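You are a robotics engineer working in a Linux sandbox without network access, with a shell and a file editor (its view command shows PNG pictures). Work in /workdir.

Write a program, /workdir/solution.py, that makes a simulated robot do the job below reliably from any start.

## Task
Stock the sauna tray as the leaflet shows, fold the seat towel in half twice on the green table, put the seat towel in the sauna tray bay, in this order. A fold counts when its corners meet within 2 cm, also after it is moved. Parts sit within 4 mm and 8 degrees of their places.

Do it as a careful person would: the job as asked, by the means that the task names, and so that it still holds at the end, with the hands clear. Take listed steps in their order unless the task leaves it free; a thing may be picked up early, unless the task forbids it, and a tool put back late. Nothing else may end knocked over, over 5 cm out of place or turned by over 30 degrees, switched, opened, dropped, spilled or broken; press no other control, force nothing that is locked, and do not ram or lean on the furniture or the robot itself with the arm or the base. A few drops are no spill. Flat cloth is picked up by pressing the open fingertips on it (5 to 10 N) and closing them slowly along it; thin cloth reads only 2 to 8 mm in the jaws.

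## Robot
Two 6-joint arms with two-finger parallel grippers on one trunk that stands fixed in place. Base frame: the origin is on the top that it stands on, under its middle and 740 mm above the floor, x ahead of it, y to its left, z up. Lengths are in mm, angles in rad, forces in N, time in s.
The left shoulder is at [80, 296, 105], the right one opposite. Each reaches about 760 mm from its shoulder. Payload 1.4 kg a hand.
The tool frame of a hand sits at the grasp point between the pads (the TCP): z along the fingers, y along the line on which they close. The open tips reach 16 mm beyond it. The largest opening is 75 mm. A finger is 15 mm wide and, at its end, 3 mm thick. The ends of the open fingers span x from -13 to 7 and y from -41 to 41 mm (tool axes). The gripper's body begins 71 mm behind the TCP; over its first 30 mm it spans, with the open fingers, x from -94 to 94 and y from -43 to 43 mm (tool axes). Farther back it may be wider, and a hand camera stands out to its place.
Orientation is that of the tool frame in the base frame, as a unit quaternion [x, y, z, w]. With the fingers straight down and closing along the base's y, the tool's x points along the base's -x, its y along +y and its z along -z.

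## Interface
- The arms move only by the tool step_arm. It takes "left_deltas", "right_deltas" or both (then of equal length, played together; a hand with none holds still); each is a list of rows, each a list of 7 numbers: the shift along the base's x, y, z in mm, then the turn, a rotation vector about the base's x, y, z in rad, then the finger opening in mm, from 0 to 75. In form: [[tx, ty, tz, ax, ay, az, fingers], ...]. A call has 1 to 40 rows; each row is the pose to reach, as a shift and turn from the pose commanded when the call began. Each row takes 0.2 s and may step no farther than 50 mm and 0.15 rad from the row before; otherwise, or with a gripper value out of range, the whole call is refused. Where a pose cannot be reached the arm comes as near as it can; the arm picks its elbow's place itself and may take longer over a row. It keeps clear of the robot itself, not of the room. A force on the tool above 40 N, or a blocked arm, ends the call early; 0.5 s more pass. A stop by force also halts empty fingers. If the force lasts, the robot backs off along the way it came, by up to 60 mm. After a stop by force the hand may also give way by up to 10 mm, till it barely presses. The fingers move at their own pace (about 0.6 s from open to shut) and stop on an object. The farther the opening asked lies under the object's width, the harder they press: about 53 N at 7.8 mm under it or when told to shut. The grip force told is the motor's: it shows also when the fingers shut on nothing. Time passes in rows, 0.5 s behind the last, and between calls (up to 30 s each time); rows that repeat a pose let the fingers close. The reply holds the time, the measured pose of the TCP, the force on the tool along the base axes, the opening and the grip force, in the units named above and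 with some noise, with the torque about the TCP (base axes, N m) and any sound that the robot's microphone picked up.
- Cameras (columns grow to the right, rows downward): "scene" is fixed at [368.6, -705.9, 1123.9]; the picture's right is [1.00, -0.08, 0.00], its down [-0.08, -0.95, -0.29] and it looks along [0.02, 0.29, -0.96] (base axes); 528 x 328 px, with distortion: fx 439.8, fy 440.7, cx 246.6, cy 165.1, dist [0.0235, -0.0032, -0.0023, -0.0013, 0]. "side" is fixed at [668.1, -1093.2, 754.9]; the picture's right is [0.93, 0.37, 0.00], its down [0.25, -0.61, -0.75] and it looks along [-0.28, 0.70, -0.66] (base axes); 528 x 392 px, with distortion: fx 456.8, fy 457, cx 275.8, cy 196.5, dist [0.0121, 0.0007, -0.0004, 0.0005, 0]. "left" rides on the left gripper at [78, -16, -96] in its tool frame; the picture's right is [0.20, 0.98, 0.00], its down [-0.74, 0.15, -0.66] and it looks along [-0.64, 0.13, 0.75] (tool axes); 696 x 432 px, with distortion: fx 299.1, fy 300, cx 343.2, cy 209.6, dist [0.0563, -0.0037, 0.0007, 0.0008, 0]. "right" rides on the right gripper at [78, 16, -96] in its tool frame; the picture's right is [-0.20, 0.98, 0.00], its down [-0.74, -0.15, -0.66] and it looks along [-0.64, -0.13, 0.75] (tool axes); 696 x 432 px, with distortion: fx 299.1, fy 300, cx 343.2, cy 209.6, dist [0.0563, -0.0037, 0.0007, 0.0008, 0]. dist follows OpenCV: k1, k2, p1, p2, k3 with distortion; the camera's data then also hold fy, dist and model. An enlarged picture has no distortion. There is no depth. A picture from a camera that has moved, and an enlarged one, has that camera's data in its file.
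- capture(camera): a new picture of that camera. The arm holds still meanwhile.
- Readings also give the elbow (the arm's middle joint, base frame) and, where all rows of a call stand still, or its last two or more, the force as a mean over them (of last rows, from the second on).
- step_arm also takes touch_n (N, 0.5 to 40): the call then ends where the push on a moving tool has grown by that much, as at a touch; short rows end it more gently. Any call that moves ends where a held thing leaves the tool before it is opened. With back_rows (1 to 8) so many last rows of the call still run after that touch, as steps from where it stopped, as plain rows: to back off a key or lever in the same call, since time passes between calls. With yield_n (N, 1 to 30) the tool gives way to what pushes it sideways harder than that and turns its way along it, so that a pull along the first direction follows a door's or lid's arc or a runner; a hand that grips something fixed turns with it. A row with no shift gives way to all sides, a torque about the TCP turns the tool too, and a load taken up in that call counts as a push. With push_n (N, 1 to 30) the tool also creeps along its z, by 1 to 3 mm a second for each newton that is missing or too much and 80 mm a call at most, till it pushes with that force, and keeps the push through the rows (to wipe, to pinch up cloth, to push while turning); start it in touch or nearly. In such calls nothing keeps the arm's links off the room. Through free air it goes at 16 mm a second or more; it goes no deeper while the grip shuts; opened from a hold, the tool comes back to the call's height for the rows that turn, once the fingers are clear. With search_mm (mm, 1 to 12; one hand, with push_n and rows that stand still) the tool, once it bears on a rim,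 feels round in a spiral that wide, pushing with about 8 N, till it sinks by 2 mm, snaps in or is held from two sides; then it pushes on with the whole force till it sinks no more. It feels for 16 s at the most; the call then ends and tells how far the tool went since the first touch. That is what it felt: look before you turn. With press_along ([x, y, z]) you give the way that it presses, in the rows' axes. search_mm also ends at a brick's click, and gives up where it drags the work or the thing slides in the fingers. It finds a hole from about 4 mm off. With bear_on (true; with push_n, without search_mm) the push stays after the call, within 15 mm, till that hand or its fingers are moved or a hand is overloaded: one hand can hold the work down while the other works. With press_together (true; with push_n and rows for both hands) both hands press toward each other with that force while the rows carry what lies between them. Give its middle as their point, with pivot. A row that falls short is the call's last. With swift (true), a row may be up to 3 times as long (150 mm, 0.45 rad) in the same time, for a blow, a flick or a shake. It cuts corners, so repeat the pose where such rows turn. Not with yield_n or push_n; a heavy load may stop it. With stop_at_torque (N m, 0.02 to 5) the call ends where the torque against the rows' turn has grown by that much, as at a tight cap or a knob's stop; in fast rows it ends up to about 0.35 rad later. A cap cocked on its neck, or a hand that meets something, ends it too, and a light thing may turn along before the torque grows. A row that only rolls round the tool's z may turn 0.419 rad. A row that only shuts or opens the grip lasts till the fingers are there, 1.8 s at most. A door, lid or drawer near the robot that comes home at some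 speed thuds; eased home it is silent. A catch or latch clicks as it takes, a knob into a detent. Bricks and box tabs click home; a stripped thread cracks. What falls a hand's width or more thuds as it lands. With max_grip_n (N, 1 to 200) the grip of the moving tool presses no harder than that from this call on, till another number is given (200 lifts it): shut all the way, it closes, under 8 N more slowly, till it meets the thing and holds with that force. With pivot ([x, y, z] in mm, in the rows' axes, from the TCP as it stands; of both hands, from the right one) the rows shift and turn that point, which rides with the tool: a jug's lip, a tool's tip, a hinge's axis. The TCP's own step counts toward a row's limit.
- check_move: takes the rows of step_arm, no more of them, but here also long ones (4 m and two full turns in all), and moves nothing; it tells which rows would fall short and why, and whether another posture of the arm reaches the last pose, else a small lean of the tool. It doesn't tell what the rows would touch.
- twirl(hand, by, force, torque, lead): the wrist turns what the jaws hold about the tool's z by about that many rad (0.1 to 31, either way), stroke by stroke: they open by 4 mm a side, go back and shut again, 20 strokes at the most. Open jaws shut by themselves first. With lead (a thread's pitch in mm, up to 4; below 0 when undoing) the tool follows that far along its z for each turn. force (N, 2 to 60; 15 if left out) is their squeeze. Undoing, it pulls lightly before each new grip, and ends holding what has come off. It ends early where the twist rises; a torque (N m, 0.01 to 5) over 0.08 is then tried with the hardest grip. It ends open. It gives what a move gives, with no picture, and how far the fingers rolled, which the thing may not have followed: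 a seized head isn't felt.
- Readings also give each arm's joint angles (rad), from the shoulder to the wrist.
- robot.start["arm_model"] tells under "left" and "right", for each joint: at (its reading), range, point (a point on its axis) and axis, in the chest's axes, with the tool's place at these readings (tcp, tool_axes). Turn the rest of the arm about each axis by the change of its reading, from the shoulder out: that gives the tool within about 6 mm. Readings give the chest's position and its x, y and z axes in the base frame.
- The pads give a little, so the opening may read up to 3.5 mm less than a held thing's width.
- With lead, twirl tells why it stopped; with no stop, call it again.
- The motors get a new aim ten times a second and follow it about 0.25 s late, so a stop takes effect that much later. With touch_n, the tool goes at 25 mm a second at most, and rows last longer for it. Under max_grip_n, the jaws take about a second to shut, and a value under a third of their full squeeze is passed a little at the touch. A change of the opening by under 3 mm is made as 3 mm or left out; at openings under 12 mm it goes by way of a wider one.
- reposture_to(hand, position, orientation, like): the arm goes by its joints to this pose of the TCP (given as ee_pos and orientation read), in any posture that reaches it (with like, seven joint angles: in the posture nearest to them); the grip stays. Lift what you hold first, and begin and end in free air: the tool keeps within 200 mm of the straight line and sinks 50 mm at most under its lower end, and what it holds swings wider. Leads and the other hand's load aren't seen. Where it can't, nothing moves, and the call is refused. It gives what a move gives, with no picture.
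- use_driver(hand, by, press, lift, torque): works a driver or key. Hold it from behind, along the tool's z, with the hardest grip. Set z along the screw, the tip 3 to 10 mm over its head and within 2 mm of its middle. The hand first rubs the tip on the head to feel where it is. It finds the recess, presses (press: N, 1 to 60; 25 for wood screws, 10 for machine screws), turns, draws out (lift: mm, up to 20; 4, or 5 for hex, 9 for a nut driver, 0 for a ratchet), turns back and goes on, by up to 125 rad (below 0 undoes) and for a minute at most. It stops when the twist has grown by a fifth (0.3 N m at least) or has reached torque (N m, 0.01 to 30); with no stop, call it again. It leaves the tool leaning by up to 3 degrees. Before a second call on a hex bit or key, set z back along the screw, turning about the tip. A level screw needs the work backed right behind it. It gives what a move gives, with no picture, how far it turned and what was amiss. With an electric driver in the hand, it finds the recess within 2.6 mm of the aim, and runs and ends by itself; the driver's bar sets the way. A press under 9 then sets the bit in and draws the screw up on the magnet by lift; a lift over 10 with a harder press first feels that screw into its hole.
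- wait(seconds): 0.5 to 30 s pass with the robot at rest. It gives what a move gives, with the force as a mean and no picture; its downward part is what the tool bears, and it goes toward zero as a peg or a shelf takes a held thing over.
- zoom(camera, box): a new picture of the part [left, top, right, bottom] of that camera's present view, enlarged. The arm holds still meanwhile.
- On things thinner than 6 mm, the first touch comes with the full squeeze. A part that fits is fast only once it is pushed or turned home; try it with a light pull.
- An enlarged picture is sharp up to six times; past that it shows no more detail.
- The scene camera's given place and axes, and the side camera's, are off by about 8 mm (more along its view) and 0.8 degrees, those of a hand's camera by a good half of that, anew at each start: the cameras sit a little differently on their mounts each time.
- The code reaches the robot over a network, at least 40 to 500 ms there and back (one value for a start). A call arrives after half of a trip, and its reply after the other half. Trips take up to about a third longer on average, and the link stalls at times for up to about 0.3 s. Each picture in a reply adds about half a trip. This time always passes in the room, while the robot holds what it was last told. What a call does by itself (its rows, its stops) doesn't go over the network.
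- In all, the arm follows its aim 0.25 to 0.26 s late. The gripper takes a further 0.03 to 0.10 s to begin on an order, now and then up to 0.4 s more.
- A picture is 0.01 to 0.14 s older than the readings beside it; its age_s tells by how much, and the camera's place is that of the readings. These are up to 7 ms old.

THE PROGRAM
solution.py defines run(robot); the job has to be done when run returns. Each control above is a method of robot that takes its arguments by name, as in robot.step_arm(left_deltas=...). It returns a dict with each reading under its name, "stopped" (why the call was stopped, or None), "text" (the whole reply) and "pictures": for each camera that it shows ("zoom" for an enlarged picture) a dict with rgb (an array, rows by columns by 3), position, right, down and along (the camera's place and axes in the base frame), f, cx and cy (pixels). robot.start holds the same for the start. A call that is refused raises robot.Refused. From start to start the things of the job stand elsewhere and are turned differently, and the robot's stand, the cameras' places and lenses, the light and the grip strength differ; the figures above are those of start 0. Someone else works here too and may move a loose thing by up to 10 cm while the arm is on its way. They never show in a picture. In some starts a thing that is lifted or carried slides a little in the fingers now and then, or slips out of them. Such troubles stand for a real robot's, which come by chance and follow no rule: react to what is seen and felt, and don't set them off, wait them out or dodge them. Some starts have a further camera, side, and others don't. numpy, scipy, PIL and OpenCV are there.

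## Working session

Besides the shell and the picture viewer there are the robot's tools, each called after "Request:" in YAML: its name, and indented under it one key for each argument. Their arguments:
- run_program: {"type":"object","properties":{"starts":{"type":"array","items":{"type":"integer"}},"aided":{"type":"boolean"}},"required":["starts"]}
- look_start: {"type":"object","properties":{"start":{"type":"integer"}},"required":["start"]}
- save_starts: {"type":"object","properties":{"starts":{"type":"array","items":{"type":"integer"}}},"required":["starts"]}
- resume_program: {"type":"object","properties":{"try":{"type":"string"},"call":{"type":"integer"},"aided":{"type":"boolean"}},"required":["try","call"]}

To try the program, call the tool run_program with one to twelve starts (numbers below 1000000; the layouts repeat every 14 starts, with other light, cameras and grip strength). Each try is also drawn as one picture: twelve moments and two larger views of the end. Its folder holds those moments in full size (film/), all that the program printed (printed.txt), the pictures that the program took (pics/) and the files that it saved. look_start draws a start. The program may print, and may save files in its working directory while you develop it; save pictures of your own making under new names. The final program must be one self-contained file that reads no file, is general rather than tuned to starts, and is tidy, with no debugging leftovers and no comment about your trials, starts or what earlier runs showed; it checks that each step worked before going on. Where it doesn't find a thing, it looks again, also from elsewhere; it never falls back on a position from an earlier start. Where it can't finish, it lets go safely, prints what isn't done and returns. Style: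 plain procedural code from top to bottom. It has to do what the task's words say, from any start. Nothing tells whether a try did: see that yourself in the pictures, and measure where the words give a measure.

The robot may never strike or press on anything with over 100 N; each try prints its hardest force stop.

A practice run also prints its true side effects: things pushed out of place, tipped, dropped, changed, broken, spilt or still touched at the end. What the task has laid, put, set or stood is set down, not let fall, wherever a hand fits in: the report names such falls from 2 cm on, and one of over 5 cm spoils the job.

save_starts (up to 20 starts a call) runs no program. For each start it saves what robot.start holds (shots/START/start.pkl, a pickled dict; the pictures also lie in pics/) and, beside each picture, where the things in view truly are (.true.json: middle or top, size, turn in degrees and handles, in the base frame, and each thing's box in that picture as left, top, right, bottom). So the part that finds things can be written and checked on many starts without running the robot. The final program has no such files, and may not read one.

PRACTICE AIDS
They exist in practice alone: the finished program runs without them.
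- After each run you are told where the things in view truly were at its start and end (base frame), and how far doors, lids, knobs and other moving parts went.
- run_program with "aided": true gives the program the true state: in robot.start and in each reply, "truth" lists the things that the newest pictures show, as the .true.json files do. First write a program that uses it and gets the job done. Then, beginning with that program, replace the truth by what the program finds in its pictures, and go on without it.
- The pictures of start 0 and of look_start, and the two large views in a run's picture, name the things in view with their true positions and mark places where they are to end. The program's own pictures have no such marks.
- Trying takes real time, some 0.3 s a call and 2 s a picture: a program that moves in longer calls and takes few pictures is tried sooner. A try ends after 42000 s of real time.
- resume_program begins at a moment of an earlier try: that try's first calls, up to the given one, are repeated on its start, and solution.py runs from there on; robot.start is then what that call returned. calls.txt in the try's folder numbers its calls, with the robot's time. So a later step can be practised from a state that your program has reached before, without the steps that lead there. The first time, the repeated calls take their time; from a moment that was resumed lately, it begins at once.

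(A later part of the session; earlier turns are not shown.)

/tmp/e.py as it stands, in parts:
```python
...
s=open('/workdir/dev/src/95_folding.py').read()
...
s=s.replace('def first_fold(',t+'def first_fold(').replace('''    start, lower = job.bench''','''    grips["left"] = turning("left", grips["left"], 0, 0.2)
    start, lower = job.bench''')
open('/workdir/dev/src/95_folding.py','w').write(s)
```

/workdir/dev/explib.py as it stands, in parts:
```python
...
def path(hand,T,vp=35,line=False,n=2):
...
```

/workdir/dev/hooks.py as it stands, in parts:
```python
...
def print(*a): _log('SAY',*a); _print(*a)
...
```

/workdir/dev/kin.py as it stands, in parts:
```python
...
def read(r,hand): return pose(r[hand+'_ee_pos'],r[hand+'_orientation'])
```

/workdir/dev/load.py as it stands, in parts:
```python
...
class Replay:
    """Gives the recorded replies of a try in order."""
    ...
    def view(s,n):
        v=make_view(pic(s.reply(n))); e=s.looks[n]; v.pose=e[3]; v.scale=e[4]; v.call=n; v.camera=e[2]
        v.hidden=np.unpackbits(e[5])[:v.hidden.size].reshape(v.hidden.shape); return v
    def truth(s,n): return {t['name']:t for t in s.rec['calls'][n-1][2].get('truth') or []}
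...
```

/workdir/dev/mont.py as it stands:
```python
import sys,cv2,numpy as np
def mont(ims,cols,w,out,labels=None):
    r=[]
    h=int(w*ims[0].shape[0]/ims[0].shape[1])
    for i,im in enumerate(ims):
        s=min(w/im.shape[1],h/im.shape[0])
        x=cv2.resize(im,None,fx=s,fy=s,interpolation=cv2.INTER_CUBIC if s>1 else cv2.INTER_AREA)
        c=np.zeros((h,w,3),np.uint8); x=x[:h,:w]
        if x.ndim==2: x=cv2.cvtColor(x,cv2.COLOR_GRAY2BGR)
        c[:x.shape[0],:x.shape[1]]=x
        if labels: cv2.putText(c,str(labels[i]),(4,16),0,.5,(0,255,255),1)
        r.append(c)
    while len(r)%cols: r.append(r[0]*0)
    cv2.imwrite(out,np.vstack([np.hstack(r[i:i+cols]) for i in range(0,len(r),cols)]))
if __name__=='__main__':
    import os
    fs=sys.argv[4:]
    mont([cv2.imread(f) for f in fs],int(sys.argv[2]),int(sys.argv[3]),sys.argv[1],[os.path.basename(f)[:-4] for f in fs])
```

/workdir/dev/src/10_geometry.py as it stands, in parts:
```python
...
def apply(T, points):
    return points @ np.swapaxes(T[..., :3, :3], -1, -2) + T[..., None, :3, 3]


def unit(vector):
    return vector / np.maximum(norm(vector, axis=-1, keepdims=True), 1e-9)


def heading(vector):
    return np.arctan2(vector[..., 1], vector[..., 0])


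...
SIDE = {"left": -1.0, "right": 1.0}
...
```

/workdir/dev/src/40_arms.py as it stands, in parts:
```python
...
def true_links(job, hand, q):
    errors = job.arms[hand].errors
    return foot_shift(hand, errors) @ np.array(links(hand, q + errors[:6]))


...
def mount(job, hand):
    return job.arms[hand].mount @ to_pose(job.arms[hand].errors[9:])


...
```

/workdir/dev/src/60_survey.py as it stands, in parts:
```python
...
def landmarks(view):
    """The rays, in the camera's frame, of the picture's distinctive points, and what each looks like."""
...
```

```bash
cd /workdir && cat dev/src/60_survey.py
```

```text
# ---------------------------------------------------------------- finding things

PARKED = {"right": np.array([-2.3, -0.2, 1.4, 1.0, 1.57, 0.0]), "left": np.array([0.75, -0.85, 1.8, 1.3, 1.57, 0.0])}
HEADINGS = np.arange(24) * np.pi / 12


def level(pose):
    """The pose set upright on the table."""
    return shift(pose[0, 3], pose[1, 3], 0) @ turn(2, heading(pose[:3, 0]))


def middle_of(thing, pose):
    return apply(pose, np.array([[0, 0, thing.size[2] / 2]]))[..., 0, :]


def around(thing, pose, margin):
    """The corners of a box that encloses the thing with a margin."""
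    return apply(pose, grid([-1, 1], [-1, 1], [-1, 1]) * (thing.size / 2 + margin) + [0, 0, thing.size[2] / 2])


def resting_doubt(thing, pose, sideways, yaw):
    return doubt_about(pose, shift(*middle_of(thing, pose)), (sideways, sideways, 0.8), (0.006, 0.006, yaw))


def distinct(thing, poses, scores, spacing, count):
    """The best few of the poses that differ from one another by the spacing or more."""
    poses, chosen = poses[np.argsort(-scores)], []
    while len(poses) and len(chosen) < count:
        chosen.append(poses[0])
        poses = poses[norm(around(thing, poses, 0) - around(thing, poses[0], 0), axis=2).max(1) > spacing]
    return chosen


def merit(found):
    return found.colour + found.share


def hide_parts(job, view, behind=None):
    """Mask the known parts, or only those that stand nearer to the camera than the given pose."""
    covered = SimpleNamespace(**vars(view))
    covered.hidden = view.hidden.copy()
    for name, pose in job.poses.items():
        if behind is None or norm((pose - view.pose)[:2, 3]) < norm((behind - view.pose)[:2, 3]) - 1:
            for piece in PARTS[name].pieces:
                hide(covered, apply(pose, piece))
    return covered


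def find_tray(job):
    """The tray's pose as the scene camera sees it."""
    view = look(job, "scene")
    centre = unproject(view, cv2.minMaxLoc(cv2.GaussianBlur(likeness(view, "tray"), (0, 0), 20))[3], 0)
    x, y, yaw = grid(np.arange(-75, 76, 15), np.arange(-75, 76, 15), HEADINGS).T
    poses = shift(centre[0] + x, centre[1] + y, 0) @ turn(2, yaw)
    pose = poses[colour_scores(view, TRAY, poses, 3).argmax()]
    view = hide_parts(job, look(job, "scene", around(TRAY, pose, 40)))
    found = locate(view, TRAY, pose, doubt_about(pose, view.pose, 6, 0.012) + resting_doubt(TRAY, pose, 12, 0.08))
    if found.share < 0.55:
        raise Trouble("the tray is not to be seen")
    return found.pose


def note_room(job, view):
    """Add what the view shows of the table's top and of the wall at its edge."""
    green = cv2.morphologyEx(np.uint8((likeness(view, "table") > 0.6) & (view.hidden == 0)), cv2.MORPH_OPEN, np.ones((7, 7)))
    wall = cv2.morphologyEx(np.uint8(likeness(view, "wall") > 0.7) & np.uint8(view.colour[..., 0] > 0.68), cv2.MORPH_OPEN, np.ones((3, 3)))
    pixels = np.argwhere(green - cv2.erode(green, None))[:, ::-1]
    points = unproject(view, pixels, 0)[:, :2]
    close = (norm(points, axis=1) < 1300) & (norm(points - view.pose[:2, 3], axis=1) < 2.5 * view.pose[2, 3])
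    walled = cv2.dilate(wall, np.ones((15, 15)))[pixels[:, 1], pixels[:, 0]] > 0
    job.table = cv2.convexHull(np.vstack([job.table, points[close]]).astype(np.float32))[:, 0]
    job.wall_foot = np.vstack([job.wall_foot, points[close & walled & (norm(points, axis=1) < 850)]])
    if len(job.wall_foot) > 30:
        foot = np.unique(np.round(job.wall_foot / 5), axis=0) * 5
        a, b = foot[np.random.default_rng(0).integers(len(foot), size=(2, 200))]
        across = unit(b - a + 0.1)[:, ::-1] * [1, -1]
        near = abs(foot @ across.T - (a * across).sum(1)) < 10
        dx, dy, x, y = cv2.fitLine(np.float32(foot[near[:, near.sum(0).argmax()]]), cv2.DIST_L2, 0, 0.01, 0.01)[:, 0]
        along = np.array([dx, dy]) * np.sign(dx * y - dy * x)
        job.fixtures["wall"] = solid(shift(x, y, -100) @ turn(2, heading(along)) @ shift(0, 200, 0), (4000, 400, 2000))


def on_table(job, points):
    """How far inside the table's known top the points lie."""
    outward = unit(np.roll(job.table, -1, 0) - job.table)[:, ::-1] * [1, -1]
    return ((job.table * outward).sum(1) - points[..., :2] @ outward.T).min(-1)


def find_leaflet(job, view):
    x, y, yaw = grid(np.arange(-200, 1100, 30), np.arange(-900, 900, 30), HEADINGS).T
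    poses = shift(x, y, 0) @ turn(2, yaw) @ turn(0, LEAFLET_LEAN)
    white = sample(cv2.blur(likeness(view, "paper"), (25, 25)), project(view, middle_of(LEAFLET, poses))[:, None])[:, 0]
    facing = (unit(poses[:, :2, 3] - job.tray[:2, 3]) * unit(poses[:, :2, 1])).sum(1)
    poses = poses[(white > 0.3) & (on_table(job, poses[:, :2, 3]) > 0) & (facing > 0.3)]
    found = max((locate(view, LEAFLET, pose, resting_doubt(LEAFLET, pose, 15, 0.1))
                 for pose in distinct(LEAFLET, poses, colour_scores(view, LEAFLET, poses, 2), 60, 4)), key=merit, default=None)
    if not found or found.colour < 0.3:
        raise Trouble("the leaflet is not to be seen")
    job.leaflet = found.pose
    job.fixtures["leaflet"] = solid(found.pose @ shift(0, 40, -30), LEAFLET.size + [0, 80, 30])


def stances(part):
    """The ways in which a part can stand or lie with its middle over the origin."""
    lying = [turn(0, np.pi / 2) @ turn(2, k * np.pi / 2) for k in range(1 if part.round else 4 // len(part.turns))]
    poses = [turn(2, HEADINGS[:24 // len(part.turns)])]
    for T in lying:
        poses.append(shift(0, 0, abs(T[2, :3]) @ part.size / 2) @ turn(2, HEADINGS) @ T @ shift(0, 0, -part.size[2] / 2))
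    return np.vstack(poses)


def candidates(job, view, name, places):
    """Likely poses of a part at some of these places, and their scores."""
    part = PARTS[name]
    places = np.c_[places[:, :2], ground(job, places)]
    others = [part_solid(other, pose) for other, pose in job.poses.items() if other != name] + list(job.fixtures.values())
    places = places[distance(np.c_[places + [0, 0, 9], np.zeros(len(places))][:, None], others) > 8]
    alike = np.max([likeness(view, list(COLOURS)[int(i)]) for i in set(part.skin[:, 7])], 0) * (1 - view.hidden)
    poses = (shift(*places.T)[:, None] @ stances(part)).reshape(-1, 4, 4)
    poses = poses[sample(cv2.blur(alike, (3, 3)), project(view, middle_of(part, poses))[:, None])[:, 0] > 0.4]
    poses = poses[np.argsort(-colour_scores(view, part, poses, 8))[:1200]]
    return poses, colour_scores(view, part, poses) + 0.05 * (poses[:, 2, 2] > 0.5)


def places_round(point, reach, step):
    offsets = np.arange(-reach, reach + 1, step)
    return grid(point[0] + offsets, point[1] + offsets, [0])


def find_near(job, view, name, point, reach):
    """The best sighting of a part within reach of a point, or None."""
    part = PARTS[name]
    poses, scores = candidates(job, view, name, places_round(point, reach, 4 if reach < 30 else 8))
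    sightings = [locate(view, part, pose, resting_doubt(part, pose, 3, 0.12)) for pose in distinct(part, poses, scores, 12, 4)]
    return max(sightings, key=merit, default=None)


def find_parts(job, camera):
    """Look all over the table for the parts whose places are not known; a doubtful sighting is kept as a hint."""
    places = places_round((400, -200), 650, 8)
    places = places[(on_table(job, places) > 0) & (norm(places - arm_foot("right"), axis=1) < 720)]
    whole = hide_parts(job, look(job, camera))
    places = places[norm(places - whole.pose[:3, 3], axis=1) < 2.2 * whole.pose[2, 3]]
    pixels = project(whole, places + [0, 0, 20])
    busy = sample(likeness(whole, "table") + whole.hidden, pixels[:, None], 1)[:, 0] < 0.3
    busy &= distance(np.c_[places + [0, 0, 20], np.zeros(len(places))][:, None], list(job.fixtures.values())) > 0
    tile_size = whole.size / (4.5 if camera == "scene" else 2)
    tiles, views = np.floor(pixels / tile_size), []
    for tile in np.unique(tiles[busy], axis=0):
        if (tiles[busy] == tile).all(1).sum() > 3:
            view = look(job, camera, unproject(whole, (tile + grid([-0.3, 1.3], [-0.3, 1.3])) * tile_size, 20))
            hide(view, around(LEAFLET, job.leaflet, 5))
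            views.append((view, places[(tiles == tile).all(1)]))
    for name in reversed(PARTS):
        if name in job.poses or not views:
            continue
        part, best, best_score = PARTS[name], None, 0
        poses, scores = map(np.concatenate, zip(*[candidates(job, view, name, spots) for view, spots in views]))
        for pose in distinct(part, poses, scores, 1.2 * part.size[2], 7):
            close = hide_parts(job, look(job, camera, around(part, pose, 30)), pose)
            found = find_near(job, close, name, middle_of(part, pose), 16)
            score = merit(found) - 0.12 * (ground(job, middle_of(part, found.pose)) > 0) if found else 0
            if score > best_score:
                best, best_score = found.pose, score
            if best_score > 1.18:
                break
        if best_score > 1.0:
            job.poses[name] = best
        elif best_score > 0.7 and camera == "scene":
            job.hints.append(middle_of(part, best))


def towel_mask(job, view):
    """The pixels of the towel, the patch of beige and blue on the table that has the most blue in it; and those where it could be hidden."""
    view = hide_parts(job, view)
    hide(view, around(TRAY, job.tray, 3))
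    for thing in (job.fixtures["leaflet"], job.fixtures["trunk"]):
        hide(view, apply(inv(thing.inverse), grid([-1, 1], [-1, 1], [-1, 1]) * (thing.half + [10, 5, 5])))
    red, blue, light = cv2.split(view.colour)
    ground = unproject(view, np.dstack(np.meshgrid(*map(np.arange, view.size)))[::4, ::4], 0)
    inside = cv2.resize(np.float32(on_table(job, ground)), view.hidden.shape[::-1]) > 0
    shade, usable = np.minimum(light, 0), inside & (view.hidden == 0)
    green = (red + blue < 0.26 - 0.08 * shade) & (red < 0.12 - 0.08 * shade) & (view.rgb[..., 0] < 240)
    cloth = ~green & (light > np.where(abs(blue - red - 0.12) < 0.14, -0.55, -0.95)) & usable
    size = 2 * int(1.5 * view.scale) + 3
    count, labels = cv2.connectedComponents(cv2.morphologyEx(np.uint8(cloth), cv2.MORPH_OPEN, np.ones((size, size))))
    stripes = np.bincount(labels.ravel(), (np.clip(blue - red - 0.1, 0, 0.3) * (labels > 0)).ravel(), count)
    if stripes.max() < 30 * view.scale ** 2:
        raise Trouble("the towel is not to be seen")
    outlines = cv2.findContours(np.uint8(labels == stripes.argmax()), cv2.RETR_EXTERNAL, cv2.CHAIN_APPROX_NONE)[0]
    return cv2.fillPoly(np.zeros_like(view.hidden), outlines, 1), np.uint8(~usable)


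def see_towel(job, camera):
    """An enlarged view of the towel, and its pixels in it."""
    view = look(job, camera)
    points = unproject(view, np.argwhere(towel_mask(job, view)[0])[:, ::-1], 0)
    view = look(job, camera, grid(*zip(points.min(0) - [70, 70, 0], points.max(0) + [70, 70, 0])))
    return view, towel_mask(job, view)[0]


def note_towel(job):
    """Note the heap of the towel as a thing to keep clear of."""
    view, mask = see_towel(job, "scene")
    points = unproject(view, np.argwhere(mask)[:, ::-1], 20)
    (x, y), size, degrees = cv2.minAreaRect(np.float32(points[:, :2]))
    job.towel = solid(shift(x, y, 0) @ turn(2, np.radians(degrees)), (size[0] - 15, size[1] - 15, 50), min(size) / 2 - 8)


def fit_arm(job, hand, sightings, tray_spread):
    """Fit the arm's errors, and the tray's place within its spread, to the hand camera's sightings of the tray."""
    q, seen, weights = (np.array(column) for column in zip(*sightings))
    arm, spread = job.arms[hand], np.r_[ERROR_SPREAD, tray_spread]

    def misfit(x):
        arm.errors, (dx, dy, yaw) = np.split(x * spread, [15])
        tray = job.tray @ shift(dx, dy, 0) @ turn(2, yaw)
        off = (weights @ to_vector(inv(tray) @ true_links(job, hand, q)[3] @ mount(job, hand) @ seen)[..., None])[..., 0]
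        return np.r_[(off / (1 + (off ** 2).sum(1, keepdims=True) / 20) ** 0.25).ravel(), x]

    result = least_squares(misfit, np.zeros(18))
    good = norm(misfit(result.x)[:-18].reshape(-1, 6), axis=1) < 4.5
    dx, dy, yaw = result.x[15:] * tray_spread
    return job.tray @ shift(dx, dy, 0) @ turn(2, yaw), good.sum()


def tour(job, hand, postures, count):
    """Stop in turn at so many of the postures, as unlike each other as can be."""
    chosen = [nearest(postures, joints_now(job, hand))]
    while len(chosen) < count:
        chosen.append(postures[norm(postures[:, None] - chosen, axis=2).min(1).argmax()])
    while chosen:
        travel(job, hand, chosen.pop(norm(chosen - joints_now(job, hand), axis=1).argmin()), 75)
        yield joints_now(job, hand)


def calibrate(job):
    """Learn where the right hand truly is by looking at the tray from many sides. Gives the tray's pose that fits best."""
    sightings, tray, good = [], job.tray, 0
    for q in tour(job, "right", viewpoints(job, "right", apply(job.tray, np.array([[0, -50, 30]]))[0], 280, 420), 9):
        view = hide_parts(job, look(job, "right", around(TRAY, tray, 60)))
        found = locate(view, TRAY, tray, doubt_about(tray, view.pose, *((12, 0.055) if good < 4 else (6, 0.015))))
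        if found.share > 0.55:
            doubt = 4 * inv(found.information + 1e-6 * np.eye(6)) + doubt_about(tray, view.pose, 0.7, 0.002)
            sightings.append((q, inv(view.pose) @ found.pose, inv(np.linalg.cholesky(doubt))))
            tray, good = fit_arm(job, "right", sightings, np.array([15, 15, 0.015]))
    if good < 6:
        raise Trouble("the right camera's views of the tray do not agree")
    return tray


def landmarks(view):
    """The rays, in the camera's frame, of the picture's distinctive points, and what each looks like."""
    free = 1 - cv2.dilate(view.hidden, np.ones((25, 25)))
    keys, looks = cv2.SIFT_create(contrastThreshold=0.015).detectAndCompute(np.uint8(view.rgb.mean(2)), free)
    if len(keys) < 2:
        return np.zeros((2, 3)), np.zeros((2, 128))
    flat = (np.array([key.pt for key in keys]) - view.lens[:2, 2]) / view.lens.diagonal()[:2]
    return unit(np.c_[flat, np.ones(len(flat))]), np.sqrt(looks / looks.sum(1, keepdims=True))


def match_arms(job, shots):
    """Fit the left arm's errors so that rays to the same landmark meet. A shot is a hand, its joints and landmarks."""
    pairs = []
    for i, j in zip(*np.triu_indices(len(shots), 1)):
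        (rays, looks), (other_rays, other_looks) = shots[i][2], shots[j][2]
        unlike = 2 - 2 * looks @ other_looks.T
        best, (first, second) = unlike.argmin(1), np.sort(unlike, 1)[:, :2].T
        sure = (first < 0.6 * second) & (unlike.argmin(0)[best] == np.arange(len(best)))
        pairs.append(np.c_[np.tile([i, j], (len(best), 1)), rays, other_rays[best]][sure])
    pairs, right = np.vstack(pairs), job.arms["right"].errors
    which, rays = pairs[:, :2].astype(int), pairs[:, 2:].reshape(-1, 2, 3, 1)

    def misses(x):
        job.arms["left"].errors, job.arms["right"].errors = x[:15] * ERROR_SPREAD, right + 0.15 * x[15:] * ERROR_SPREAD
        cameras = np.array([true_links(job, hand, q)[3] @ mount(job, hand) for hand, q, _ in shots])[which]
        turned = (cameras[..., :3, :3] @ rays)[..., 0]
        normals = np.cross(unit(np.diff(cameras[..., :3, 3], axis=1)), turned)
        return (normals[:, 0] * turned[:, 1]).sum(1) / np.sqrt((normals ** 2).sum((1, 2)) + 1e-3)

    def misfit(x, scale):
        off = misses(x) / scale
        return np.r_[np.sign(off) * np.sqrt(np.log1p(off ** 2) / 2), x]

    x = np.zeros(30)
    for scale in (0.05, 0.015, 0.004):
        x = least_squares(misfit, x, args=(scale,), max_nfev=15).x
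    across = np.array([hand for hand, *_ in shots])[which]
    agreeing = (abs(misses(x)) < 0.006)[across[:, 0] != across[:, 1]]
    return agreeing.sum() > max(80, 0.4 * len(agreeing))


def calibrate_left(job, point):
    """Learn where the left hand truly is from what both cameras see round a point."""
    shots = []
    for reach in (380, 450):
        for hand, count in (("right", 4), ("left", 7)):
            for q in tour(job, hand, viewpoints(job, hand, point, reach - 100, reach + 100, point[None]), count):
                shots.append((hand, q, landmarks(look(job, hand))))
            park(job, hand)
        if match_arms(job, shots):
            return
    raise Trouble("the two hand cameras do not agree")


def shift_world(job, change):
    """Correct all that the scene camera has found by the same small move."""
    job.tray, job.leaflet, job.scene_pose = change @ [job.tray, job.leaflet, job.scene_pose]
    job.poses = {name: change @ pose for name, pose in job.poses.items()}
    job.table, job.wall_foot = (points @ change[:2, :2].T + change[:2, 3] for points in (job.table, job.wall_foot))
    for name, thing in dict(job.fixtures, towel=job.towel).items():
        if name not in ("trunk", "mast"):
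            thing.inverse = np.float32(thing.inverse @ inv(change))


def survey(job):
    """Find tray, room and parts with the scene camera; the tray then serves to correct that camera's pose."""
    seen = find_tray(job)
    job.tray = level(seen)
    job.scene_pose = job.tray @ inv(seen) @ job.scene_pose
    job.table, job.wall_foot = np.zeros((0, 2)), np.zeros((0, 2))
    view = look(job, "scene")
    note_room(job, view)
    find_leaflet(job, view)
    find_parts(job, "scene")
    note_towel(job)


def begin(robot):
    job = SimpleNamespace(robot=robot, reading=robot.start, arms={}, cameras={}, poses={}, fixtures={},
                          stocked=[], barred=[], hints=[], load=None, towel=None, rng=np.random.default_rng(0))
    for camera in ("scene", *SIDE):
        job.cameras[camera] = make_view(robot.capture(camera=camera)["pictures"][camera])
    job.scene_pose = job.cameras["scene"].pose
    for hand in SIDE:
        given = inv(links(hand, joints_now(job, hand))[3]) @ job.cameras[hand].pose
        job.arms[hand] = SimpleNamespace(errors=np.zeros(15), mount=given, opening=75.0)
    job.fixtures.update(trunk=solid(np.eye(4), (110, 110, 110), 55), mast=solid(np.eye(4), (60, 60, 2000), 30))
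    return job


def rise(job, hand):
    """Lift the hand straight out of the things on the table, tipping it forward to reach that high."""
    tool = tool_now(job, hand)
    outward = turn(2, heading(tool[:3, 3] - arm_foot(hand)))
    lifted = outward @ turn(1, -0.9) @ inv(outward) @ tool
    lifted[:3, 3] = tool[:3, 3] + [0, 0, 150]
    follow(job, {hand: straight(job, hand, lifted)})
```

```bash
cd /workdir && cat dev/hooks.py dev/xlib.py dev/x3.py dev/t44.py dev/build.sh dev/sum.sh dev/load.py
```

```text
# ================= dev hooks
import pickle as _pk, time as _tm, traceback as _tb, functools as _ft
_NAMES={'pumice stone':'pumice stone','nail brush':'nail brush','soap':'tar soap bar','sand timer':'sauna sand timer','tar bottle':'tar shampoo bottle','birch bottle':'birch scent bottle','honey bottle':'sauna honey bottle','lotion bottle':'lotion bottle'}
_D=SimpleNamespace(calls=[],events=[],truth={},fresh={},job=None,t=0,lines=[],states={})
def _f(x,n=1): return ' '.join(('%%.%df'%n)%v for v in np.ravel(x))
def _log(*a):
    s='%d t%.0f '%(len(_D.calls),_D.t)+' '.join(map(str,a)); _D.lines.append(s)
class _Robot:
    def __init__(s,robot): s.robot=robot; s.start=robot.start; s.Refused=robot.Refused
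    def __getattr__(s,name):
        def call(**kw):
            r=getattr(s.robot,name)(**kw)
            keep={k:v for k,v in r.items() if k!='pictures'}
            keep['pictures']={c:{k:v for k,v in p.items() if k!='rgb'} for c,p in (r.get('pictures') or {}).items()}
            _D.calls.append((name,kw,keep)); _D.t=r.get('t',_D.t)
            if r.get('truth') is not None and r.get('pictures'):
                _D.fresh={t['name']:t for t in r['truth']}; _D.truth.update(_D.fresh)
            if name=='step_arm':
                opts={k:v for k,v in kw.items() if 'deltas' not in k and k!='press_along'}
                for h in SIDE:
                    if h+'_deltas' in kw:
                        _log('  step',h[0],len(kw[h+'_deltas']),'d',_f(kw[h+'_deltas'][-1][:3]),'at',_f(r[h+'_ee_pos'],0),'F',_f(r[h+'_force'],0),'gap',r[h+'_finger_gap'],r[h+'_grasp_force'],opts or '',(r['stopped'] or '')[:90])
            return r
        return call
def _name(thing): return 'tray' if thing is TRAY else 'leaflet' if thing is LEAFLET else [n for n,p in PARTS.items() if p is thing][0]
def _wrap(name,after=None,before=None):
    f=globals()[name]
    def g(*a,**k):
        if before: before(*a,**k)
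        r=f(*a,**k)
        if after: after(r,*a,**k)
        return r
    globals()[name]=g
def _after_look(v,job,camera,points=None): v.call=len(_D.calls); v.camera=camera; _D.events.append(('look',v.call,camera,v.pose.copy(),v.scale,np.packbits(v.hidden)))
def _after_locate(r,view,thing,expected,doubt):
    n=_name(thing); t=_D.fresh.get(_NAMES.get(n,'sauna tray' if n=='tray' else '')); err=''
    if t: err='err '+_f(middle_of(thing,r.pose)-t['centre'])
    d=to_vector(inv(expected)@r.pose)
    _D.events.append(('locate',view.call,n,expected,doubt,r,np.packbits(view.hidden),view.floor))
    _log('  locate',view.call,view.camera,n,'col %.2f share %.2f'%(r.colour,r.share),'moved',_f(d[:3]),'|',_f(np.degrees(d[3:])),err)
_wrap('look',_after_look); _wrap('locate',_after_locate)
_wrap('fit_edges',lambda r,view,thing,*a: setattr(_D,'share',r[2]))
def _after_fit(r,job,hand,s,spread): _log(' fit','share %.2f'%_D.share,hand,r[1],len(s),_f(np.degrees(job.arms[hand].errors[:6])),'|',_f(job.arms[hand].errors[6:12]),'tray',_f(r[0][:2,3]))
_wrap('fit_arm',_after_fit)
def _after_plan(p,job,name):
    G=p.grasp; _log('PLAN',p.name,'pocket' if p.pocket else 'relay','%.0f t%d h%d w%d'%(p.score,np.degrees(np.arctan2(-G[2,0],-G[2,2])),G[2,3],p.width))
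_wrap('plan_step',_after_plan)
def _after_tray(r,job):
    _D.events.append(('tray',len(_D.calls),r)); name=job.load and job.load.name
    if name: _log(' tray',_f((r-job.tray)[:3,3]),'foot',_f((inv(r@shift(*PARTS[name].pocket,30))@load_pose(job))[:3,3]),'tilt',_f(np.degrees(to_vector(inv(r)@load_pose(job))[3:])))
_wrap('see_tray',_after_tray)
def _before_held(job,*a,**k): _D.held=job.load.held.copy()
def _after_held(view,job,*a,**k):
    view=SimpleNamespace(call=len(_D.calls))
    name=job.load.name; pose=load_pose(job); t=_D.fresh.get(_NAMES[name]); d=to_vector(job.load.held@inv(_D.held))
    _D.events.append(('locate',view.call,name,tool_now(job,'right')@_D.held,None,SimpleNamespace(pose=pose)))
    _log('  held',view.call,name,'moved',_f(d[:3]),'|',_f(np.degrees(d[3:])),'err',_f(middle_of(PARTS[name],pose)-t['centre']) if t else '')
_wrap('see_load',_after_held,_before_held)
_D.tip=None
def _before_tip(job,seat,side): _D.tip=job.tray@seat; _D.trace=[]; _D.held0=job.load.held.copy()
def _after_tip(r,job,seat,side):
    _log('TIP',job.load.name,_f(side[:2]),'depth %.1f'%r,'dz %.1f'%((load_pose(job)-tool_now(job,'right')@_D.held0)[2,3]),'|'.join(_D.trace[-4:])); _D.tip=None
_wrap('tip_in',_after_tip,_before_tip)
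def _after_play(r,job,*a,**k):
    if _D.tip is not None and job.load: _D.trace.append(_f((inv(_D.tip)@load_pose(job))[:3,3]*[1,1,-1]+[0,0,25],0)+' F%.0f'%job.reading['right_force'][2]+('*' if r else ''))
_wrap('play',_after_play)
_wrap('seat_merits',lambda r,job,view,name:_log('seated',name,_f(r,2)))
_print=print
def print(*a): _log('SAY',*a); _print(*a)
def _snap(label):
    def f(job,*a,**k):
        _log(label.upper(),*[x for x in a if isinstance(x,str)])
        _D.states[len(_D.calls),label]=_pk.dumps({k:v for k,v in vars(job).items() if k not in('robot','cameras','reading')})
    return f
for _n in ('survey','calibrate','stock','look_over','take','set_down','insert','let_go','find_parts','recover'): _wrap(_n,before=_snap(_n))
_wrap('match_arms',lambda r,job,s:_log('match',r,_f(np.degrees(job.arms['left'].errors[:6])),'|',_f(job.arms['left'].errors[6:12])))
def _towel():
    t=_D.fresh.get('seat towel')
    return 'TRUE '+' | '.join(_f(c,0) for c in t['own_corners'])+' open %s'%t.get('lies_open') if t and 'own_corners' in t else ''
def _after_outline(edge,job,hand,*a):
    _D.events.append(('outline',len(_D.calls),edge)); _log(' outline',hand,len(edge),_towel())
_wrap('towel_outline',_after_outline)
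def _after_corner(c,edge,*a):
    _D.events.append(('corner',len(_D.calls),c)); t=_D.fresh.get('seat towel'); err=''
    if t and 'own_corners' in t:
        d=c.point-np.array(t['own_corners']); i=norm(d,axis=1).argmin(); err='true#%d err %s'%(i,_f(d[i]))
    _log(' corner',_f(c.point[:2],0),'square' if c.square else 'BLUNT','%.0f'%np.degrees(np.arccos(c.edges[0]@c.edges[1])),'runs',c.runs,err)
_wrap('farthest',_after_corner); _wrap('tips_of',lambda r,e:[_after_corner(c,e) for c in r[:6]])
def _peek(job,label='',at=(290,-20,0),size=330):
    look(job,'scene',grid([at[0]-size,at[0]+size],[at[1]-size,at[1]+size],[0])); _log('PEEK',label,_towel())
for _n in ('pinch','release','take_tip','place_frames','spread','stretch','lay_out','let_down','first_fold','second_fold','inspect_fold','carry'):
    if _n in globals(): _wrap(_n,before=_snap(_n))
_wrap('pinch',lambda r,job,p:_log('PINCHED',p.hand,gap(job,p.hand),_f((tool_now(job,p.hand)-p.poses[-1])[:3,3]),'yaw %.0f'%np.degrees(heading(p.poses[-1][:3,1])-np.pi/2),'lean %.0f'%np.degrees(np.arccos(min(1,-p.poses[-1][2,2])))))
_wrap('begin',lambda job,robot: setattr(_D,'job',job))
def _resume(robot,folder,n):
    rec=_pk.load(open('/workdir/runs/'+folder+'/rec.pkl','rb'))
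    key=[k for k in rec['states'] if k[0]<=n][-1]
    job=SimpleNamespace(**_pk.loads(rec['states'][key])); job.robot=robot; _D.job=job
    _D.calls+=[('old',{},{'pictures':{}})]*n; _D.states[n,'resume']=rec['states'][key]
    job.fixtures.update(trunk=solid(np.eye(4),(110,110,110),55),mast=solid(np.eye(4),(60,60,2000),30))
    job.cameras={c:make_view(robot.capture(camera=c)['pictures'][c]) for c in ('scene','left','right')}
    job.reading=robot.wait(seconds=0.5)
    for h in SIDE: job.arms[h].opening=0 if job.reading[h+'_grasp_force']>10 else min(75,job.reading[h+'_finger_gap'])
    return job
_run0=run
def run(robot):
    t0=_tm.process_time()
    try: globals().get("_main",_run0)(_Robot(robot))
    except Exception:
        _log('CRASH',' < '.join(l.strip().replace('File "solution.py", line ','') for l in _tb.format_exc().split('\n')[::-1] if l and (', line' in l or l[0]!=' ') and ' in g' not in l)); _print(_tb.format_exc().strip().split('\n')[-1])
    _log('END cpu %.0f'%(_tm.process_time()-t0),len(_D.job.stocked)); _print(_D.lines[-1])
    open('log.txt','w').write('\n'.join(_D.lines)+'\n')
    _pk.dump({'start':{k:v for k,v in robot.start.items() if k!='pictures'},'calls':_D.calls,'events':_D.events,'states':_D.states},open('rec.pkl','wb'))


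def _zoom(job,hand): look(job,hand,tool_now(job,hand)[:3,3]+grid([-55,55],[-55,55],[-25,10]))
def _grips(job,*a):
    for h in SIDE:
        if holds_cloth(job,h):
            _zoom(job,h); C=np.array(_D.fresh['seat towel']['own_corners']); c=apply(inv(tool_now(job,h)),C); i=np.where(norm(c,axis=1)<60)[0]
            _log('GRIP',h,i,' | '.join(_f(x,0) for x in c[i]),'tcp',_f(tool_now(job,h)[:3,3]),_towel())
_wrap('let_down',before=_grips)
def _side(job,at,size):
    pass
def _report(job,label):
    C=np.array(_D.fresh['seat towel']['own_corners']); c=(C-C.mean(0))@job.bench[:3,:3]; c[:,2]=C[:,2]
    _log('STACK',label,' | '.join(_f(x,0) for x in c[np.argsort(c[:,2])]),'max %.0f'%norm(c[:,None,:2]-c[:,:2],axis=2).max()); _print(_D.lines[-1])
def _main(robot):
    job=_resume(robot,'035_start2',370); job.towel=None
    place_frames(job); job.towel_places=grid([180,480],[-260,100],[0])
    corners=spread(job)
    first_fold(job,corners)
    near,far,sides=inspect_fold(job,2,0); _log('SIDES',_f(sides)); _report(job,'fold1')
    _snap('fold1done')(job)
    second_fold(job,near,far)
    near,far,sides=inspect_fold(job,4,0); _log('SIDES',_f(sides)); _report(job,'fold2')
    _peek(job,at=(390,-100,0),size=130)
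    _snap('end')(job)
_wrap('move_edge',lambda r,job,*a,**k:_peek(job,at=(300,-100,0),size=230) if tool_now(job,'left')[2,3]<250 else 0)
exec(open('/workdir/dev/load.py').read())
R=Replay('025_start2'); job=R.job(304)
ns=[n for n,e in R.looks.items() if e[2]!='scene']; print(ns)
print([l for l in open('/workdir/runs/025_start2/log.txt') if 'match' in l]); print(job.arms['left'].errors, Replay('046_start2').job(400).arms['left'].errors)
#!/bin/sh
# build.sh [extra files]: sources + hooks + extras -> solution.py
cd /workdir; cat dev/src/*.py dev/hooks.py "$@" > solution.py; python -c "import ast;ast.parse(open('solution.py').read())"
#!/bin/sh
for f in /workdir/runs/$1_start*/log.txt; do echo "== $f"; grep -E "${2:-TIP|relay|CRASH|SAY|END|seated.*False}" $f | grep -v "  step" | cut -c1-${3:-150}; done
import glob,pickle,sys,json,time
sys.path.insert(0,'/workdir/dev')
for _f in sorted(glob.glob('/workdir/dev/src/*.py')): exec(compile(open(_f).read(),_f,'exec'))
from mont import mont
np.set_printoptions(precision=2,suppress=True,linewidth=170)
NAMES={'pumice stone':'pumice stone','nail brush':'nail brush','soap':'tar soap bar','sand timer':'sauna sand timer','tar bottle':'tar shampoo bottle','birch bottle':'birch scent bottle','honey bottle':'sauna honey bottle','lotion bottle':'lotion bottle'}
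TRUE_TRAY=shift(502,-502,0)@turn(2,-np.pi/4)
def true_pose(t):
    return shift(*t['centre'])@turn(2,np.radians(t['yaw']))@turn(0,-np.radians(t['tilt']))@shift(0,0,-t['size'][2]/2)
def bgr(v): return np.clip(v.rgb[:,:,::-1],0,255).astype(np.uint8).copy()
def dots(im,u,c=(0,0,255),r=1):
    for p in np.reshape(u,(-1,2)):
        if abs(p).max()<5000: cv2.circle(im,(int(p[0]*16),int(p[1]*16)),r*12,c,-1,cv2.LINE_AA,4)
def pic(r): return list(r['pictures'].values())[0]
DATA=sorted(glob.glob('/workdir/runs/009_*/log.pkl'))
def truth_job(s):
    S=pickle.load(open(f'/workdir/shots/{s}/start.pkl','rb'));tr={}
    for f in glob.glob(f'/workdir/shots/{s}/**/*.true.json',recursive=True):
        d=json.load(open(f));tr.update({t['name']:t for t in (d if isinstance(d,list) else d['things'])})
    job=SimpleNamespace(reading=S,arms={},poses={},fixtures={},tray=TRUE_TRAY,rng=np.random.default_rng(0),truth=tr)
    for h in SIDE: job.arms[h]=SimpleNamespace(errors=np.zeros(15),mount=inv(links(h,joints_now(job,h))[3])@make_view(S['pictures'][h]).pose,opening=75.)
    job.fixtures.update(trunk=solid(np.eye(4),(110,110,110),55),mast=solid(np.eye(4),(60,60,2000),30))
    job.fixtures['wall']=solid(shift(332,332,-100)@turn(2,-np.pi/4)@shift(0,200,0),(4000,400,2000))
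    lf=tr.get('leaflet',{'centre':[730,-230],'yaw':-45});job.leaflet=shift(*lf['centre'][:2],0)@turn(2,np.radians(lf['yaw']))@shift(0,-96.5,0)@turn(0,LEAFLET_LEAN)
    job.fixtures['leaflet']=solid(job.leaflet@shift(0,40,-30),LEAFLET.size+[0,80,30])
    job.stocked=[];job.barred=[];job.hints=[];job.load=None;job.towel=solid(shift(*tr['seat towel']['centre'][:2],0),(190,190,55),95)
    job.table=apply(shift(375,-191,0)@turn(2,-np.pi/4),np.array([[-640,-340,0],[640,-340,0],[640,340,0],[-640,340,0.]]))[:,:2]
    for n in PARTS:
        if NAMES[n] in tr: job.poses[n]=true_pose(tr[NAMES[n]])
    return job
class Replay:
    """Gives the recorded replies of a try in order."""
    class Refused(Exception): pass
    def __init__(s,folder,at=0):
        s.folder='/workdir/runs/'+folder; s.rec=pickle.load(open(s.folder+'/rec.pkl','rb')); s.start=s.rec['start']; s.i=at
        s.files={int(f.split('/')[-1].split('_')[0]):f for f in glob.glob(s.folder+'/pics/*.png')}
        mine=[i+1 for i,c in enumerate(s.rec['calls']) if c[2]['pictures']]
        s.file=dict(zip(mine,[s.files[k] for k in sorted(s.files) if k>0][-len(mine):]))
        s.looks={e[1]:e for e in s.rec['events'] if e[0]=='look'}
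    def reply(s,n):
        r=dict(s.rec['calls'][n-1][2]); r['pictures']={c:dict(p,rgb=cv2.imread(s.file[n])[:,:,::-1]) for c,p in r['pictures'].items()}
        return r
    def __getattr__(s,name):
        def call(**kw):
            s.i+=1
            if s.i>len(s.rec['calls']) or s.rec['calls'][s.i-1][0]!=name: raise EOFError((s.i,name))
            return s.reply(s.i)
        return call
    def view(s,n):
        v=make_view(pic(s.reply(n))); e=s.looks[n]; v.pose=e[3]; v.scale=e[4]; v.call=n; v.camera=e[2]
        v.hidden=np.unpackbits(e[5])[:v.hidden.size].reshape(v.hidden.shape); return v
    def truth(s,n): return {t['name']:t for t in s.rec['calls'][n-1][2].get('truth') or []}
    def job(s,n):
        """The job as last saved at or before call n, with the readings of call n."""
        key=[k for k in s.rec['states'] if k[0]<=n][-1]
        job=SimpleNamespace(**pickle.loads(s.rec['states'][key])); job.robot=s; s.i=n
        job.reading=([s.start]+[c[2] for c in s.rec['calls'][:n] if 'left_ee_pos' in c[2]])[-1]
        k=min(s.file); job.cameras={c:make_view(pic(s.reply(i+k))) for i,c in enumerate(('scene','left','right'))}
        return job
    def overlay(s,n):
        v=s.view(n); im=bgr(v)
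        for e in s.rec['events']:
            if e[0]=='locate' and e[1]==n:
                th={'tray':TRAY,'leaflet':LEAFLET,**PARTS}[e[2]]
                dots(im,project(v,apply(e[3],outline(v,th,e[3])[::3,:3])),(255,255,0))
                dots(im,project(v,apply(e[5].pose,outline(v,th,e[5].pose)[:,:3])),(0,0,255))
            if e[0]=='tray' and e[1]==n: dots(im,project(v,apply(e[2],TRAY.edges[:,:3])),(0,255,0))
        cv2.drawContours(im,cv2.findContours(v.hidden,cv2.RETR_LIST,cv2.CHAIN_APPROX_NONE)[0],-1,(255,0,255),1)
        return im
def draw_solids(im,v,job):
    for t in solids_but(job):
        P=project(v,apply(inv(t.inverse),grid([-1,1],[-1,1],[-1,1])*np.minimum(t.half,[900,900,3000])))
        if t.half[2]>500: P=project(v,apply(inv(t.inverse),grid([-1,1],[-1,1],[0,1])*[min(t.half[0],600),t.half[1],100]-[0,0,inv(t.inverse)[2,3]]))
        cv2.polylines(im,[cv2.convexHull(np.int32(np.clip(P,-3000,3000)))],True,(0,255,255),1)
    cv2.polylines(im,[np.int32(project(v,np.c_[job.table,np.zeros(len(job.table))]))],True,(255,128,0),1)
    return im
```

```bash
cd /workdir && grep -v "  step" runs/046_start2/log.txt | cut -c1-190 | head -120; python dev/t44.py
```

```text
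374 t742 PLACE_FRAMES
374 t742 SPREAD
378 t753  outline left 885 TRUE 429 94 20 | 422 -223 42 | 271 -297 3 | 161 20 7 open 0.68
382 t765  outline right 655 TRUE 429 94 20 | 422 -223 42 | 271 -297 3 | 161 20 7 open 0.68
384 t774  corner 153 25 square 87 runs [220 220] true#3 err -8.3 4.9 -2.0
384 t774  corner 264 -294 square 92 runs [220 220] true#2 err -7.0 2.6 2.0
384 t774 FIRST_FOLD
384 t774 TAKE_TIP left
386 t778  outline left 497 TRUE 429 94 20 | 422 -223 42 | 271 -297 3 | 161 20 7 open 0.68
386 t778  corner 159 15 square 94 runs [66 46] true#3 err -2.2 -5.1 -2.0
386 t778 PINCH
392 t790 PINCHED left 2.4 0.7 3.2 4.4 yaw -124 lean 8
392 t790 TAKE_TIP right
395 t796  outline right 315 TRUE 429 94 20 | 421 -223 42 | 267 -295 3 | 189 11 16 open 0.67
395 t796  corner 266 -295 square 88 runs [62 54] true#2 err -0.9 -0.0 2.0
395 t796 PINCH
402 t808 PINCHED right 2.4 -1.9 3.4 -0.0 yaw -61 lean 8
409 t828 PEEK  TRUE 125 -132 4 | 434 -261 6 | 529 -8 206 | 241 122 199 open 0.71
410 t828  outline left 429 TRUE 125 -132 4 | 434 -261 6 | 529 -8 206 | 241 122 199 open 0.71
410 t828  corner 117 -149 square 82 runs [220 220] true#0 err -7.6 -16.7 1.0
410 t828  corner 324 -226 BLUNT 67 runs [220  12] true#1 err -109.7 35.1 -1.0
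411 t828  outline right 479 TRUE 125 -132 4 | 434 -261 6 | 529 -8 206 | 241 122 199 open 0.71
411 t828  corner 484 -129 BLUNT 76 runs [12 90] true#1 err 50.4 131.6 -1.0
411 t828  corner 793 -36 BLUNT 55 runs [162  12] true#2 err 263.6 -28.3 -201.0
413 t833 PEEK  TRUE 125 -132 4 | 435 -260 6 | 463 -145 86 | 180 -12 87 open 0.6
414 t833  outline left 1160 TRUE 125 -132 4 | 435 -260 6 | 463 -145 86 | 180 -12 87 open 0.6
414 t833  corner 122 -145 square 90 runs [212 100] true#0 err -2.6 -13.1 1.0
414 t833  corner 545 -264 BLUNT 18 runs [12 12] true#1 err 110.1 -4.2 -1.0
415 t833  outline right 407 TRUE 125 -132 4 | 435 -260 6 | 463 -145 86 | 180 -12 87 open 0.6
415 t833  corner 339 -225 BLUNT 86 runs [ 12 114] true#1 err -95.7 35.3 -1.0
415 t833  corner 436 -262 square 91 runs [104 122] true#1 err 0.7 -1.9 -1.0
417 t838 PEEK  TRUE 125 -132 4 | 435 -260 6 | 438 -236 30 | 149 -125 33 open 0.52
419 t840 PEEK  TRUE 125 -131 3 | 435 -260 6 | 437 -237 21 | 151 -126 19 open 0.52
420 t840 GRIP left [0 3] 10 -26 19 | 5 2 8 tcp 148.7 -130.3 27.1 TRUE 125 -131 3 | 435 -260 6 | 437 -237 21 | 151 -126 19 open 0.52
421 t840 GRIP right [1 2] -17 -25 20 | -15 0 9 tcp 422.1 -235.7 29.6 TRUE 125 -131 3 | 435 -260 6 | 437 -237 21 | 151 -126 19 open 0.52
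421 t840 LET_DOWN
423 t844 INSPECT_FOLD
426 t852  outline right 640 TRUE 113 -137 3 | 426 -261 6 | 428 -255 14 | 132 -139 18 open 0.51
430 t865  outline left 582 TRUE 113 -137 3 | 426 -261 6 | 428 -255 14 | 132 -139 18 open 0.51
431 t870  corner 187 47 square 88 runs [220 220] true#3 err 55.3 186.5 -8.0
431 t870  corner 112 -129 square 99 runs [220  88] true#0 err -0.6 7.6 7.0
431 t870  corner 492 -75 BLUNT 36 runs [12 12] true#2 err 64.4 180.0 -4.0
431 t870  corner 416 -246 square 92 runs [220 214] true#2 err -11.6 8.9 -4.0
431 t870 SIDES 328.8 325.6 192.1 187.3
431 t870 STACK fold1 -172 -14 3 | 164 7 6 | 163 14 14 | -154 -7 18 max 337
431 t870 FOLD1DONE
431 t870 SECOND_FOLD
431 t870 TAKE_TIP left
434 t875  outline left 414 TRUE 113 -137 3 | 426 -261 6 | 428 -255 14 | 132 -139 18 open 0.51
434 t875  corner 188 42 square 89 runs [66 70] true#3 err 55.7 181.1 -8.0
434 t875 PINCH
442 t889 PINCHED left 3.2 3.4 -1.3 6.2 yaw -163 lean 12
442 t889 TAKE_TIP right
446 t901  outline right 339 TRUE 112 -128 3 | 424 -258 6 | 427 -252 13 | 127 -127 20 open 0.5
446 t901  corner 108 -125 BLUNT 115 runs [56 68] true#0 err -4.1 2.8 7.0
446 t901 PINCH
452 t913 PINCHED right 3.8 -2.2 2.6 4.4 yaw -218 lean 31
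457 t928 PEEK  TRUE 366 -193 90 | 427 -259 6 | 430 -254 13 | 353 -195 98 open 0.3
458 t928  outline left 907 TRUE 366 -193 90 | 427 -259 6 | 430 -254 13 | 353 -195 98 open 0.3
458 t928  corner 493 -77 BLUNT 84 runs [12 62] true#2 err 63.4 177.0 -3.0
458 t928  corner 373 -355 BLUNT 53 runs [96 12] true#1 err -54.4 -96.3 4.0
459 t928  outline right 909 TRUE 366 -193 90 | 427 -259 6 | 430 -254 13 | 353 -195 98 open 0.3
459 t928  corner 629 7 BLUNT 149 runs [ 52 140] true#2 err 199.0 261.3 -3.0
459 t928  corner 427 -251 BLUNT 80 runs [152  34] true#2 err -3.1 2.5 -3.0
461 t933 PEEK  TRUE 422 -220 50 | 428 -260 6 | 431 -254 13 | 408 -221 58 open 0.27
463 t936 PEEK  TRUE 426 -221 40 | 428 -260 6 | 431 -254 13 | 412 -223 48 open 0.27
464 t936 GRIP left []  tcp 460.2 -77.5 36.1 TRUE 426 -221 40 | 428 -260 6 | 431 -254 13 | 412 -223 48 open 0.27
465 t936 GRIP right [0 2 3] -24 4 15 | -23 -32 38 | -16 1 1 tcp 397.7 -220.5 40.8 TRUE 426 -221 40 | 428 -260 6 | 431 -254 13 | 412 -223 48 open 0.27
465 t936 LET_DOWN
467 t941 INSPECT_FOLD
470 t949  outline right 383 TRUE 423 -236 22 | 428 -260 6 | 432 -254 12 | 418 -251 15 open 0.27
472 t957  corner 331 -18 square 78 runs [112 220] true#0 err -92.2 217.9 -2.0
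472 t957  corner 266 -209 square 87 runs [220 188] true#3 err -151.8 41.9 5.0
472 t957  corner 491 -69 square 71 runs [218  64] true#0 err 67.6 167.3 -2.0
472 t957  corner 423 -255 square 90 runs [194 210] true#3 err 5.5 -3.7 5.0
472 t957 SIDES 167.6 163.8 201.7 197.7
472 t957 STACK fold2 7 -8 6 | 8 -1 12 | -6 -4 15 | -8 12 22 max 25
473 t957 PEEK  TRUE 423 -236 22 | 428 -260 6 | 432 -254 12 | 418 -251 15 open 0.27
473 t957 END
473 t957 END cpu 3 8
[274, 276, 278, 281, 283, 288, 290, 292, 294, 297, 299, 301, 304, 306]
['302 t529 match True 1.5 1.0 0.3 4.2 1.4 1.1 | 4.4 -5.8 -0.5 -3.6 -3.6 5.1\n']
[ 0.03  0.02  0.    0.07  0.02  0.02  4.44 -5.77 -0.52 -3.6  -3.57  5.05  0.   -0.   -0.  ] [ 0.03  0.02  0.    0.07  0.02  0.02  4.44 -5.77 -0.52 -3.6  -3.57  5.05  0.   -0.   -0.  ]
```

```bash
cd /workdir && cat > dev/t44.py <<'EOF'
exec(open('/workdir/dev/load.py').read())
import os,re
def q_at(R,n,h):
    r=([R.start]+[c[2] for c in R.rec['calls'][:n] if 'left_ee_pos' in c[2]])[-1]; return np.delete(r[h+'_joint angles'],2)
if not os.path.exists('/workdir/tmp/cal44.pkl'):
    R=Replay('025_start2'); job=R.job(304)
    shots=[(R.looks[n][2],q_at(R,n,R.looks[n][2]),landmarks(R.view(n))) for n in (274,276,278,281,283,288,290,292,294,297,299,301)]
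    print([s[0] for s in shots])
    obs=[];touch=[]
    for run in sorted(glob.glob('/workdir/runs/0[34]*_start2')):
        try: S=Replay(run.split('/')[-1])
        except Exception as e: continue
        for e in S.rec['events']:
            if e[0]=='corner' and e[2].square and e[1] in S.looks:
                n=e[1]; L=S.looks[n]; t=S.truth(n).get('seat towel')
                if not t or 'own_corners' not in t or L[2]=='scene': continue
                C=np.array(t['own_corners']); d=norm(C[:,:2]-e[2].point[:2],axis=1); i=d.argmin()
                if d[i]<25 and C[i,2]<9 and np.sort(d)[1]>60:
                    ray=unit(apply(inv(L[3]),e[2].point[None])[0]); obs.append((L[2],q_at(S,n,L[2]),ray,C[i,:2]-3.0*e[2].inward[:2],e[2].point[2],run[-10:-7],n))
        for n,(name,kw,r) in enumerate(S.rec['calls']):
            if name=='step_arm' and 'push_n' in kw:
                h='left' if 'left_deltas' in kw else 'right'; rows=np.array(kw[h+'_deltas'])
                if rows[-1,6]==0 and 1.5<r[h+'_finger_gap']<2.8: touch.append((h,np.delete(r[h+'_joint angles'],2),run[-10:-7],n+1))
    pickle.dump((shots,obs,touch,job.arms),open('/workdir/tmp/cal44.pkl','wb'))
shots,obs,touch,arms=pickle.load(open('/workdir/tmp/cal44.pkl','rb'))
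job=SimpleNamespace(arms=arms)
def resid(h):
    out=[]
    for hh,q,ray,C,z,run,n in obs:
        if hh==h:
            T=true_links(job,h,q)[3]@mount(job,h); d=T[:3,:3]@ray; p=T[:3,3]+d*(z-T[2,3])/d[2]
            out.append(np.r_[p[:2]-C,norm(p-T[:3,3]),np.degrees(np.arcsin(-d[2])),np.degrees(heading(d)),p[:2],int(run),n])
    return np.array(out)
def tips(h): return np.array([apply(true_links(job,h,q)[3],np.array([[0,0,16.]]))[0] for hh,q,*_ in touch if hh==h])
if __name__=='__main__':
    for h in SIDE:
        print(h); print(np.round(resid(h))); print(np.round(tips(h),1).T)
EOF
python dev/t44.py
```

```text
['right', 'right', 'right', 'right', 'right', 'left', 'left', 'left', 'left', 'left', 'left', 'left']
left
[[  -2.   -4.  178.   64. -119.  207.   75.   38.  379.]
 [  -4.   -4.  200.   66. -147.  261.  106.   38.  401.]
 [   0.   -7.  168.   56.  -87.  209.   73.   42.  380.]
 [  -5.   -4.  221.   58. -132.  143.   26.   42.  405.]
 [  -0.   -5.  177.   57. -102.  158.   16.   45.  424.]
 [   1.   -6.  179.   58. -100.  159.   15.   46.  386.]
 [  -5.  -15.  450.   37. -103.  117. -149.   46.  410.]
 [   0.  -12.  268.   37.  -93.  122. -145.   46.  414.]]
[[187.4]
 [  6.7]
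 [  4.7]]
right
[[  -2.   -3.  331.   73.  -83.  235. -269.   32.  329.]
 [   1.   -3.  188.   60.  -32.  239. -269.   32.  331.]
 [   2.   -2.  375.   50.  -38.  248. -258.   35.  370.]
 [   1.    3.  377.   49.   51.  209.   83.   35.  370.]
 [  -0.    3.  376.   49.   52.  208.   83.   37.  375.]
 [   1.   -2.  374.   50.  -38.  247. -257.   37.  375.]
 [  -1.    2.  177.   65.  119.  245. -250.   37.  389.]
 [  -0.    3.  376.   49.   52.  208.   83.   38.  375.]
 [   1.   -2.  374.   50.  -38.  247. -257.   38.  375.]
 [  -0.    1.  176.   66.  122.  246. -254.   38.  390.]
 [  -3.    2.  224.   58.  133.  255. -228.   38.  402.]
 [   0.   -0.  347.   53.   53.  209.   80.   42.  376.]
 [   1.    1.  361.   50.  -45.  247. -255.   42.  376.]
 [   0.    1.  174.   65.  100.  246. -255.   42.  392.]
 [  -3.    4.  221.   61.  159.  264. -285.   42.  406.]
 [   3.    3.  178.   63.  -38.  249. -252.   45.  395.]
 [  -3.    9.  554.   19.  101.  156.   30.   45.  420.]
 [  -3.    6.  264.   44.   86.  266. -293.   45.  420.]
 [  -0.    3.  188.   57.  -62.  265. -295.   45.  431.]
 [   1.    3.  187.   57.  -60.  266. -295.   46.  395.]
 [  -1.    1.  244.   50.  -64.  436. -262.   46.  415.]]
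[[ 266.2  275.8]
 [-232.  -260.4]
 [   0.5   -0.2]]
```

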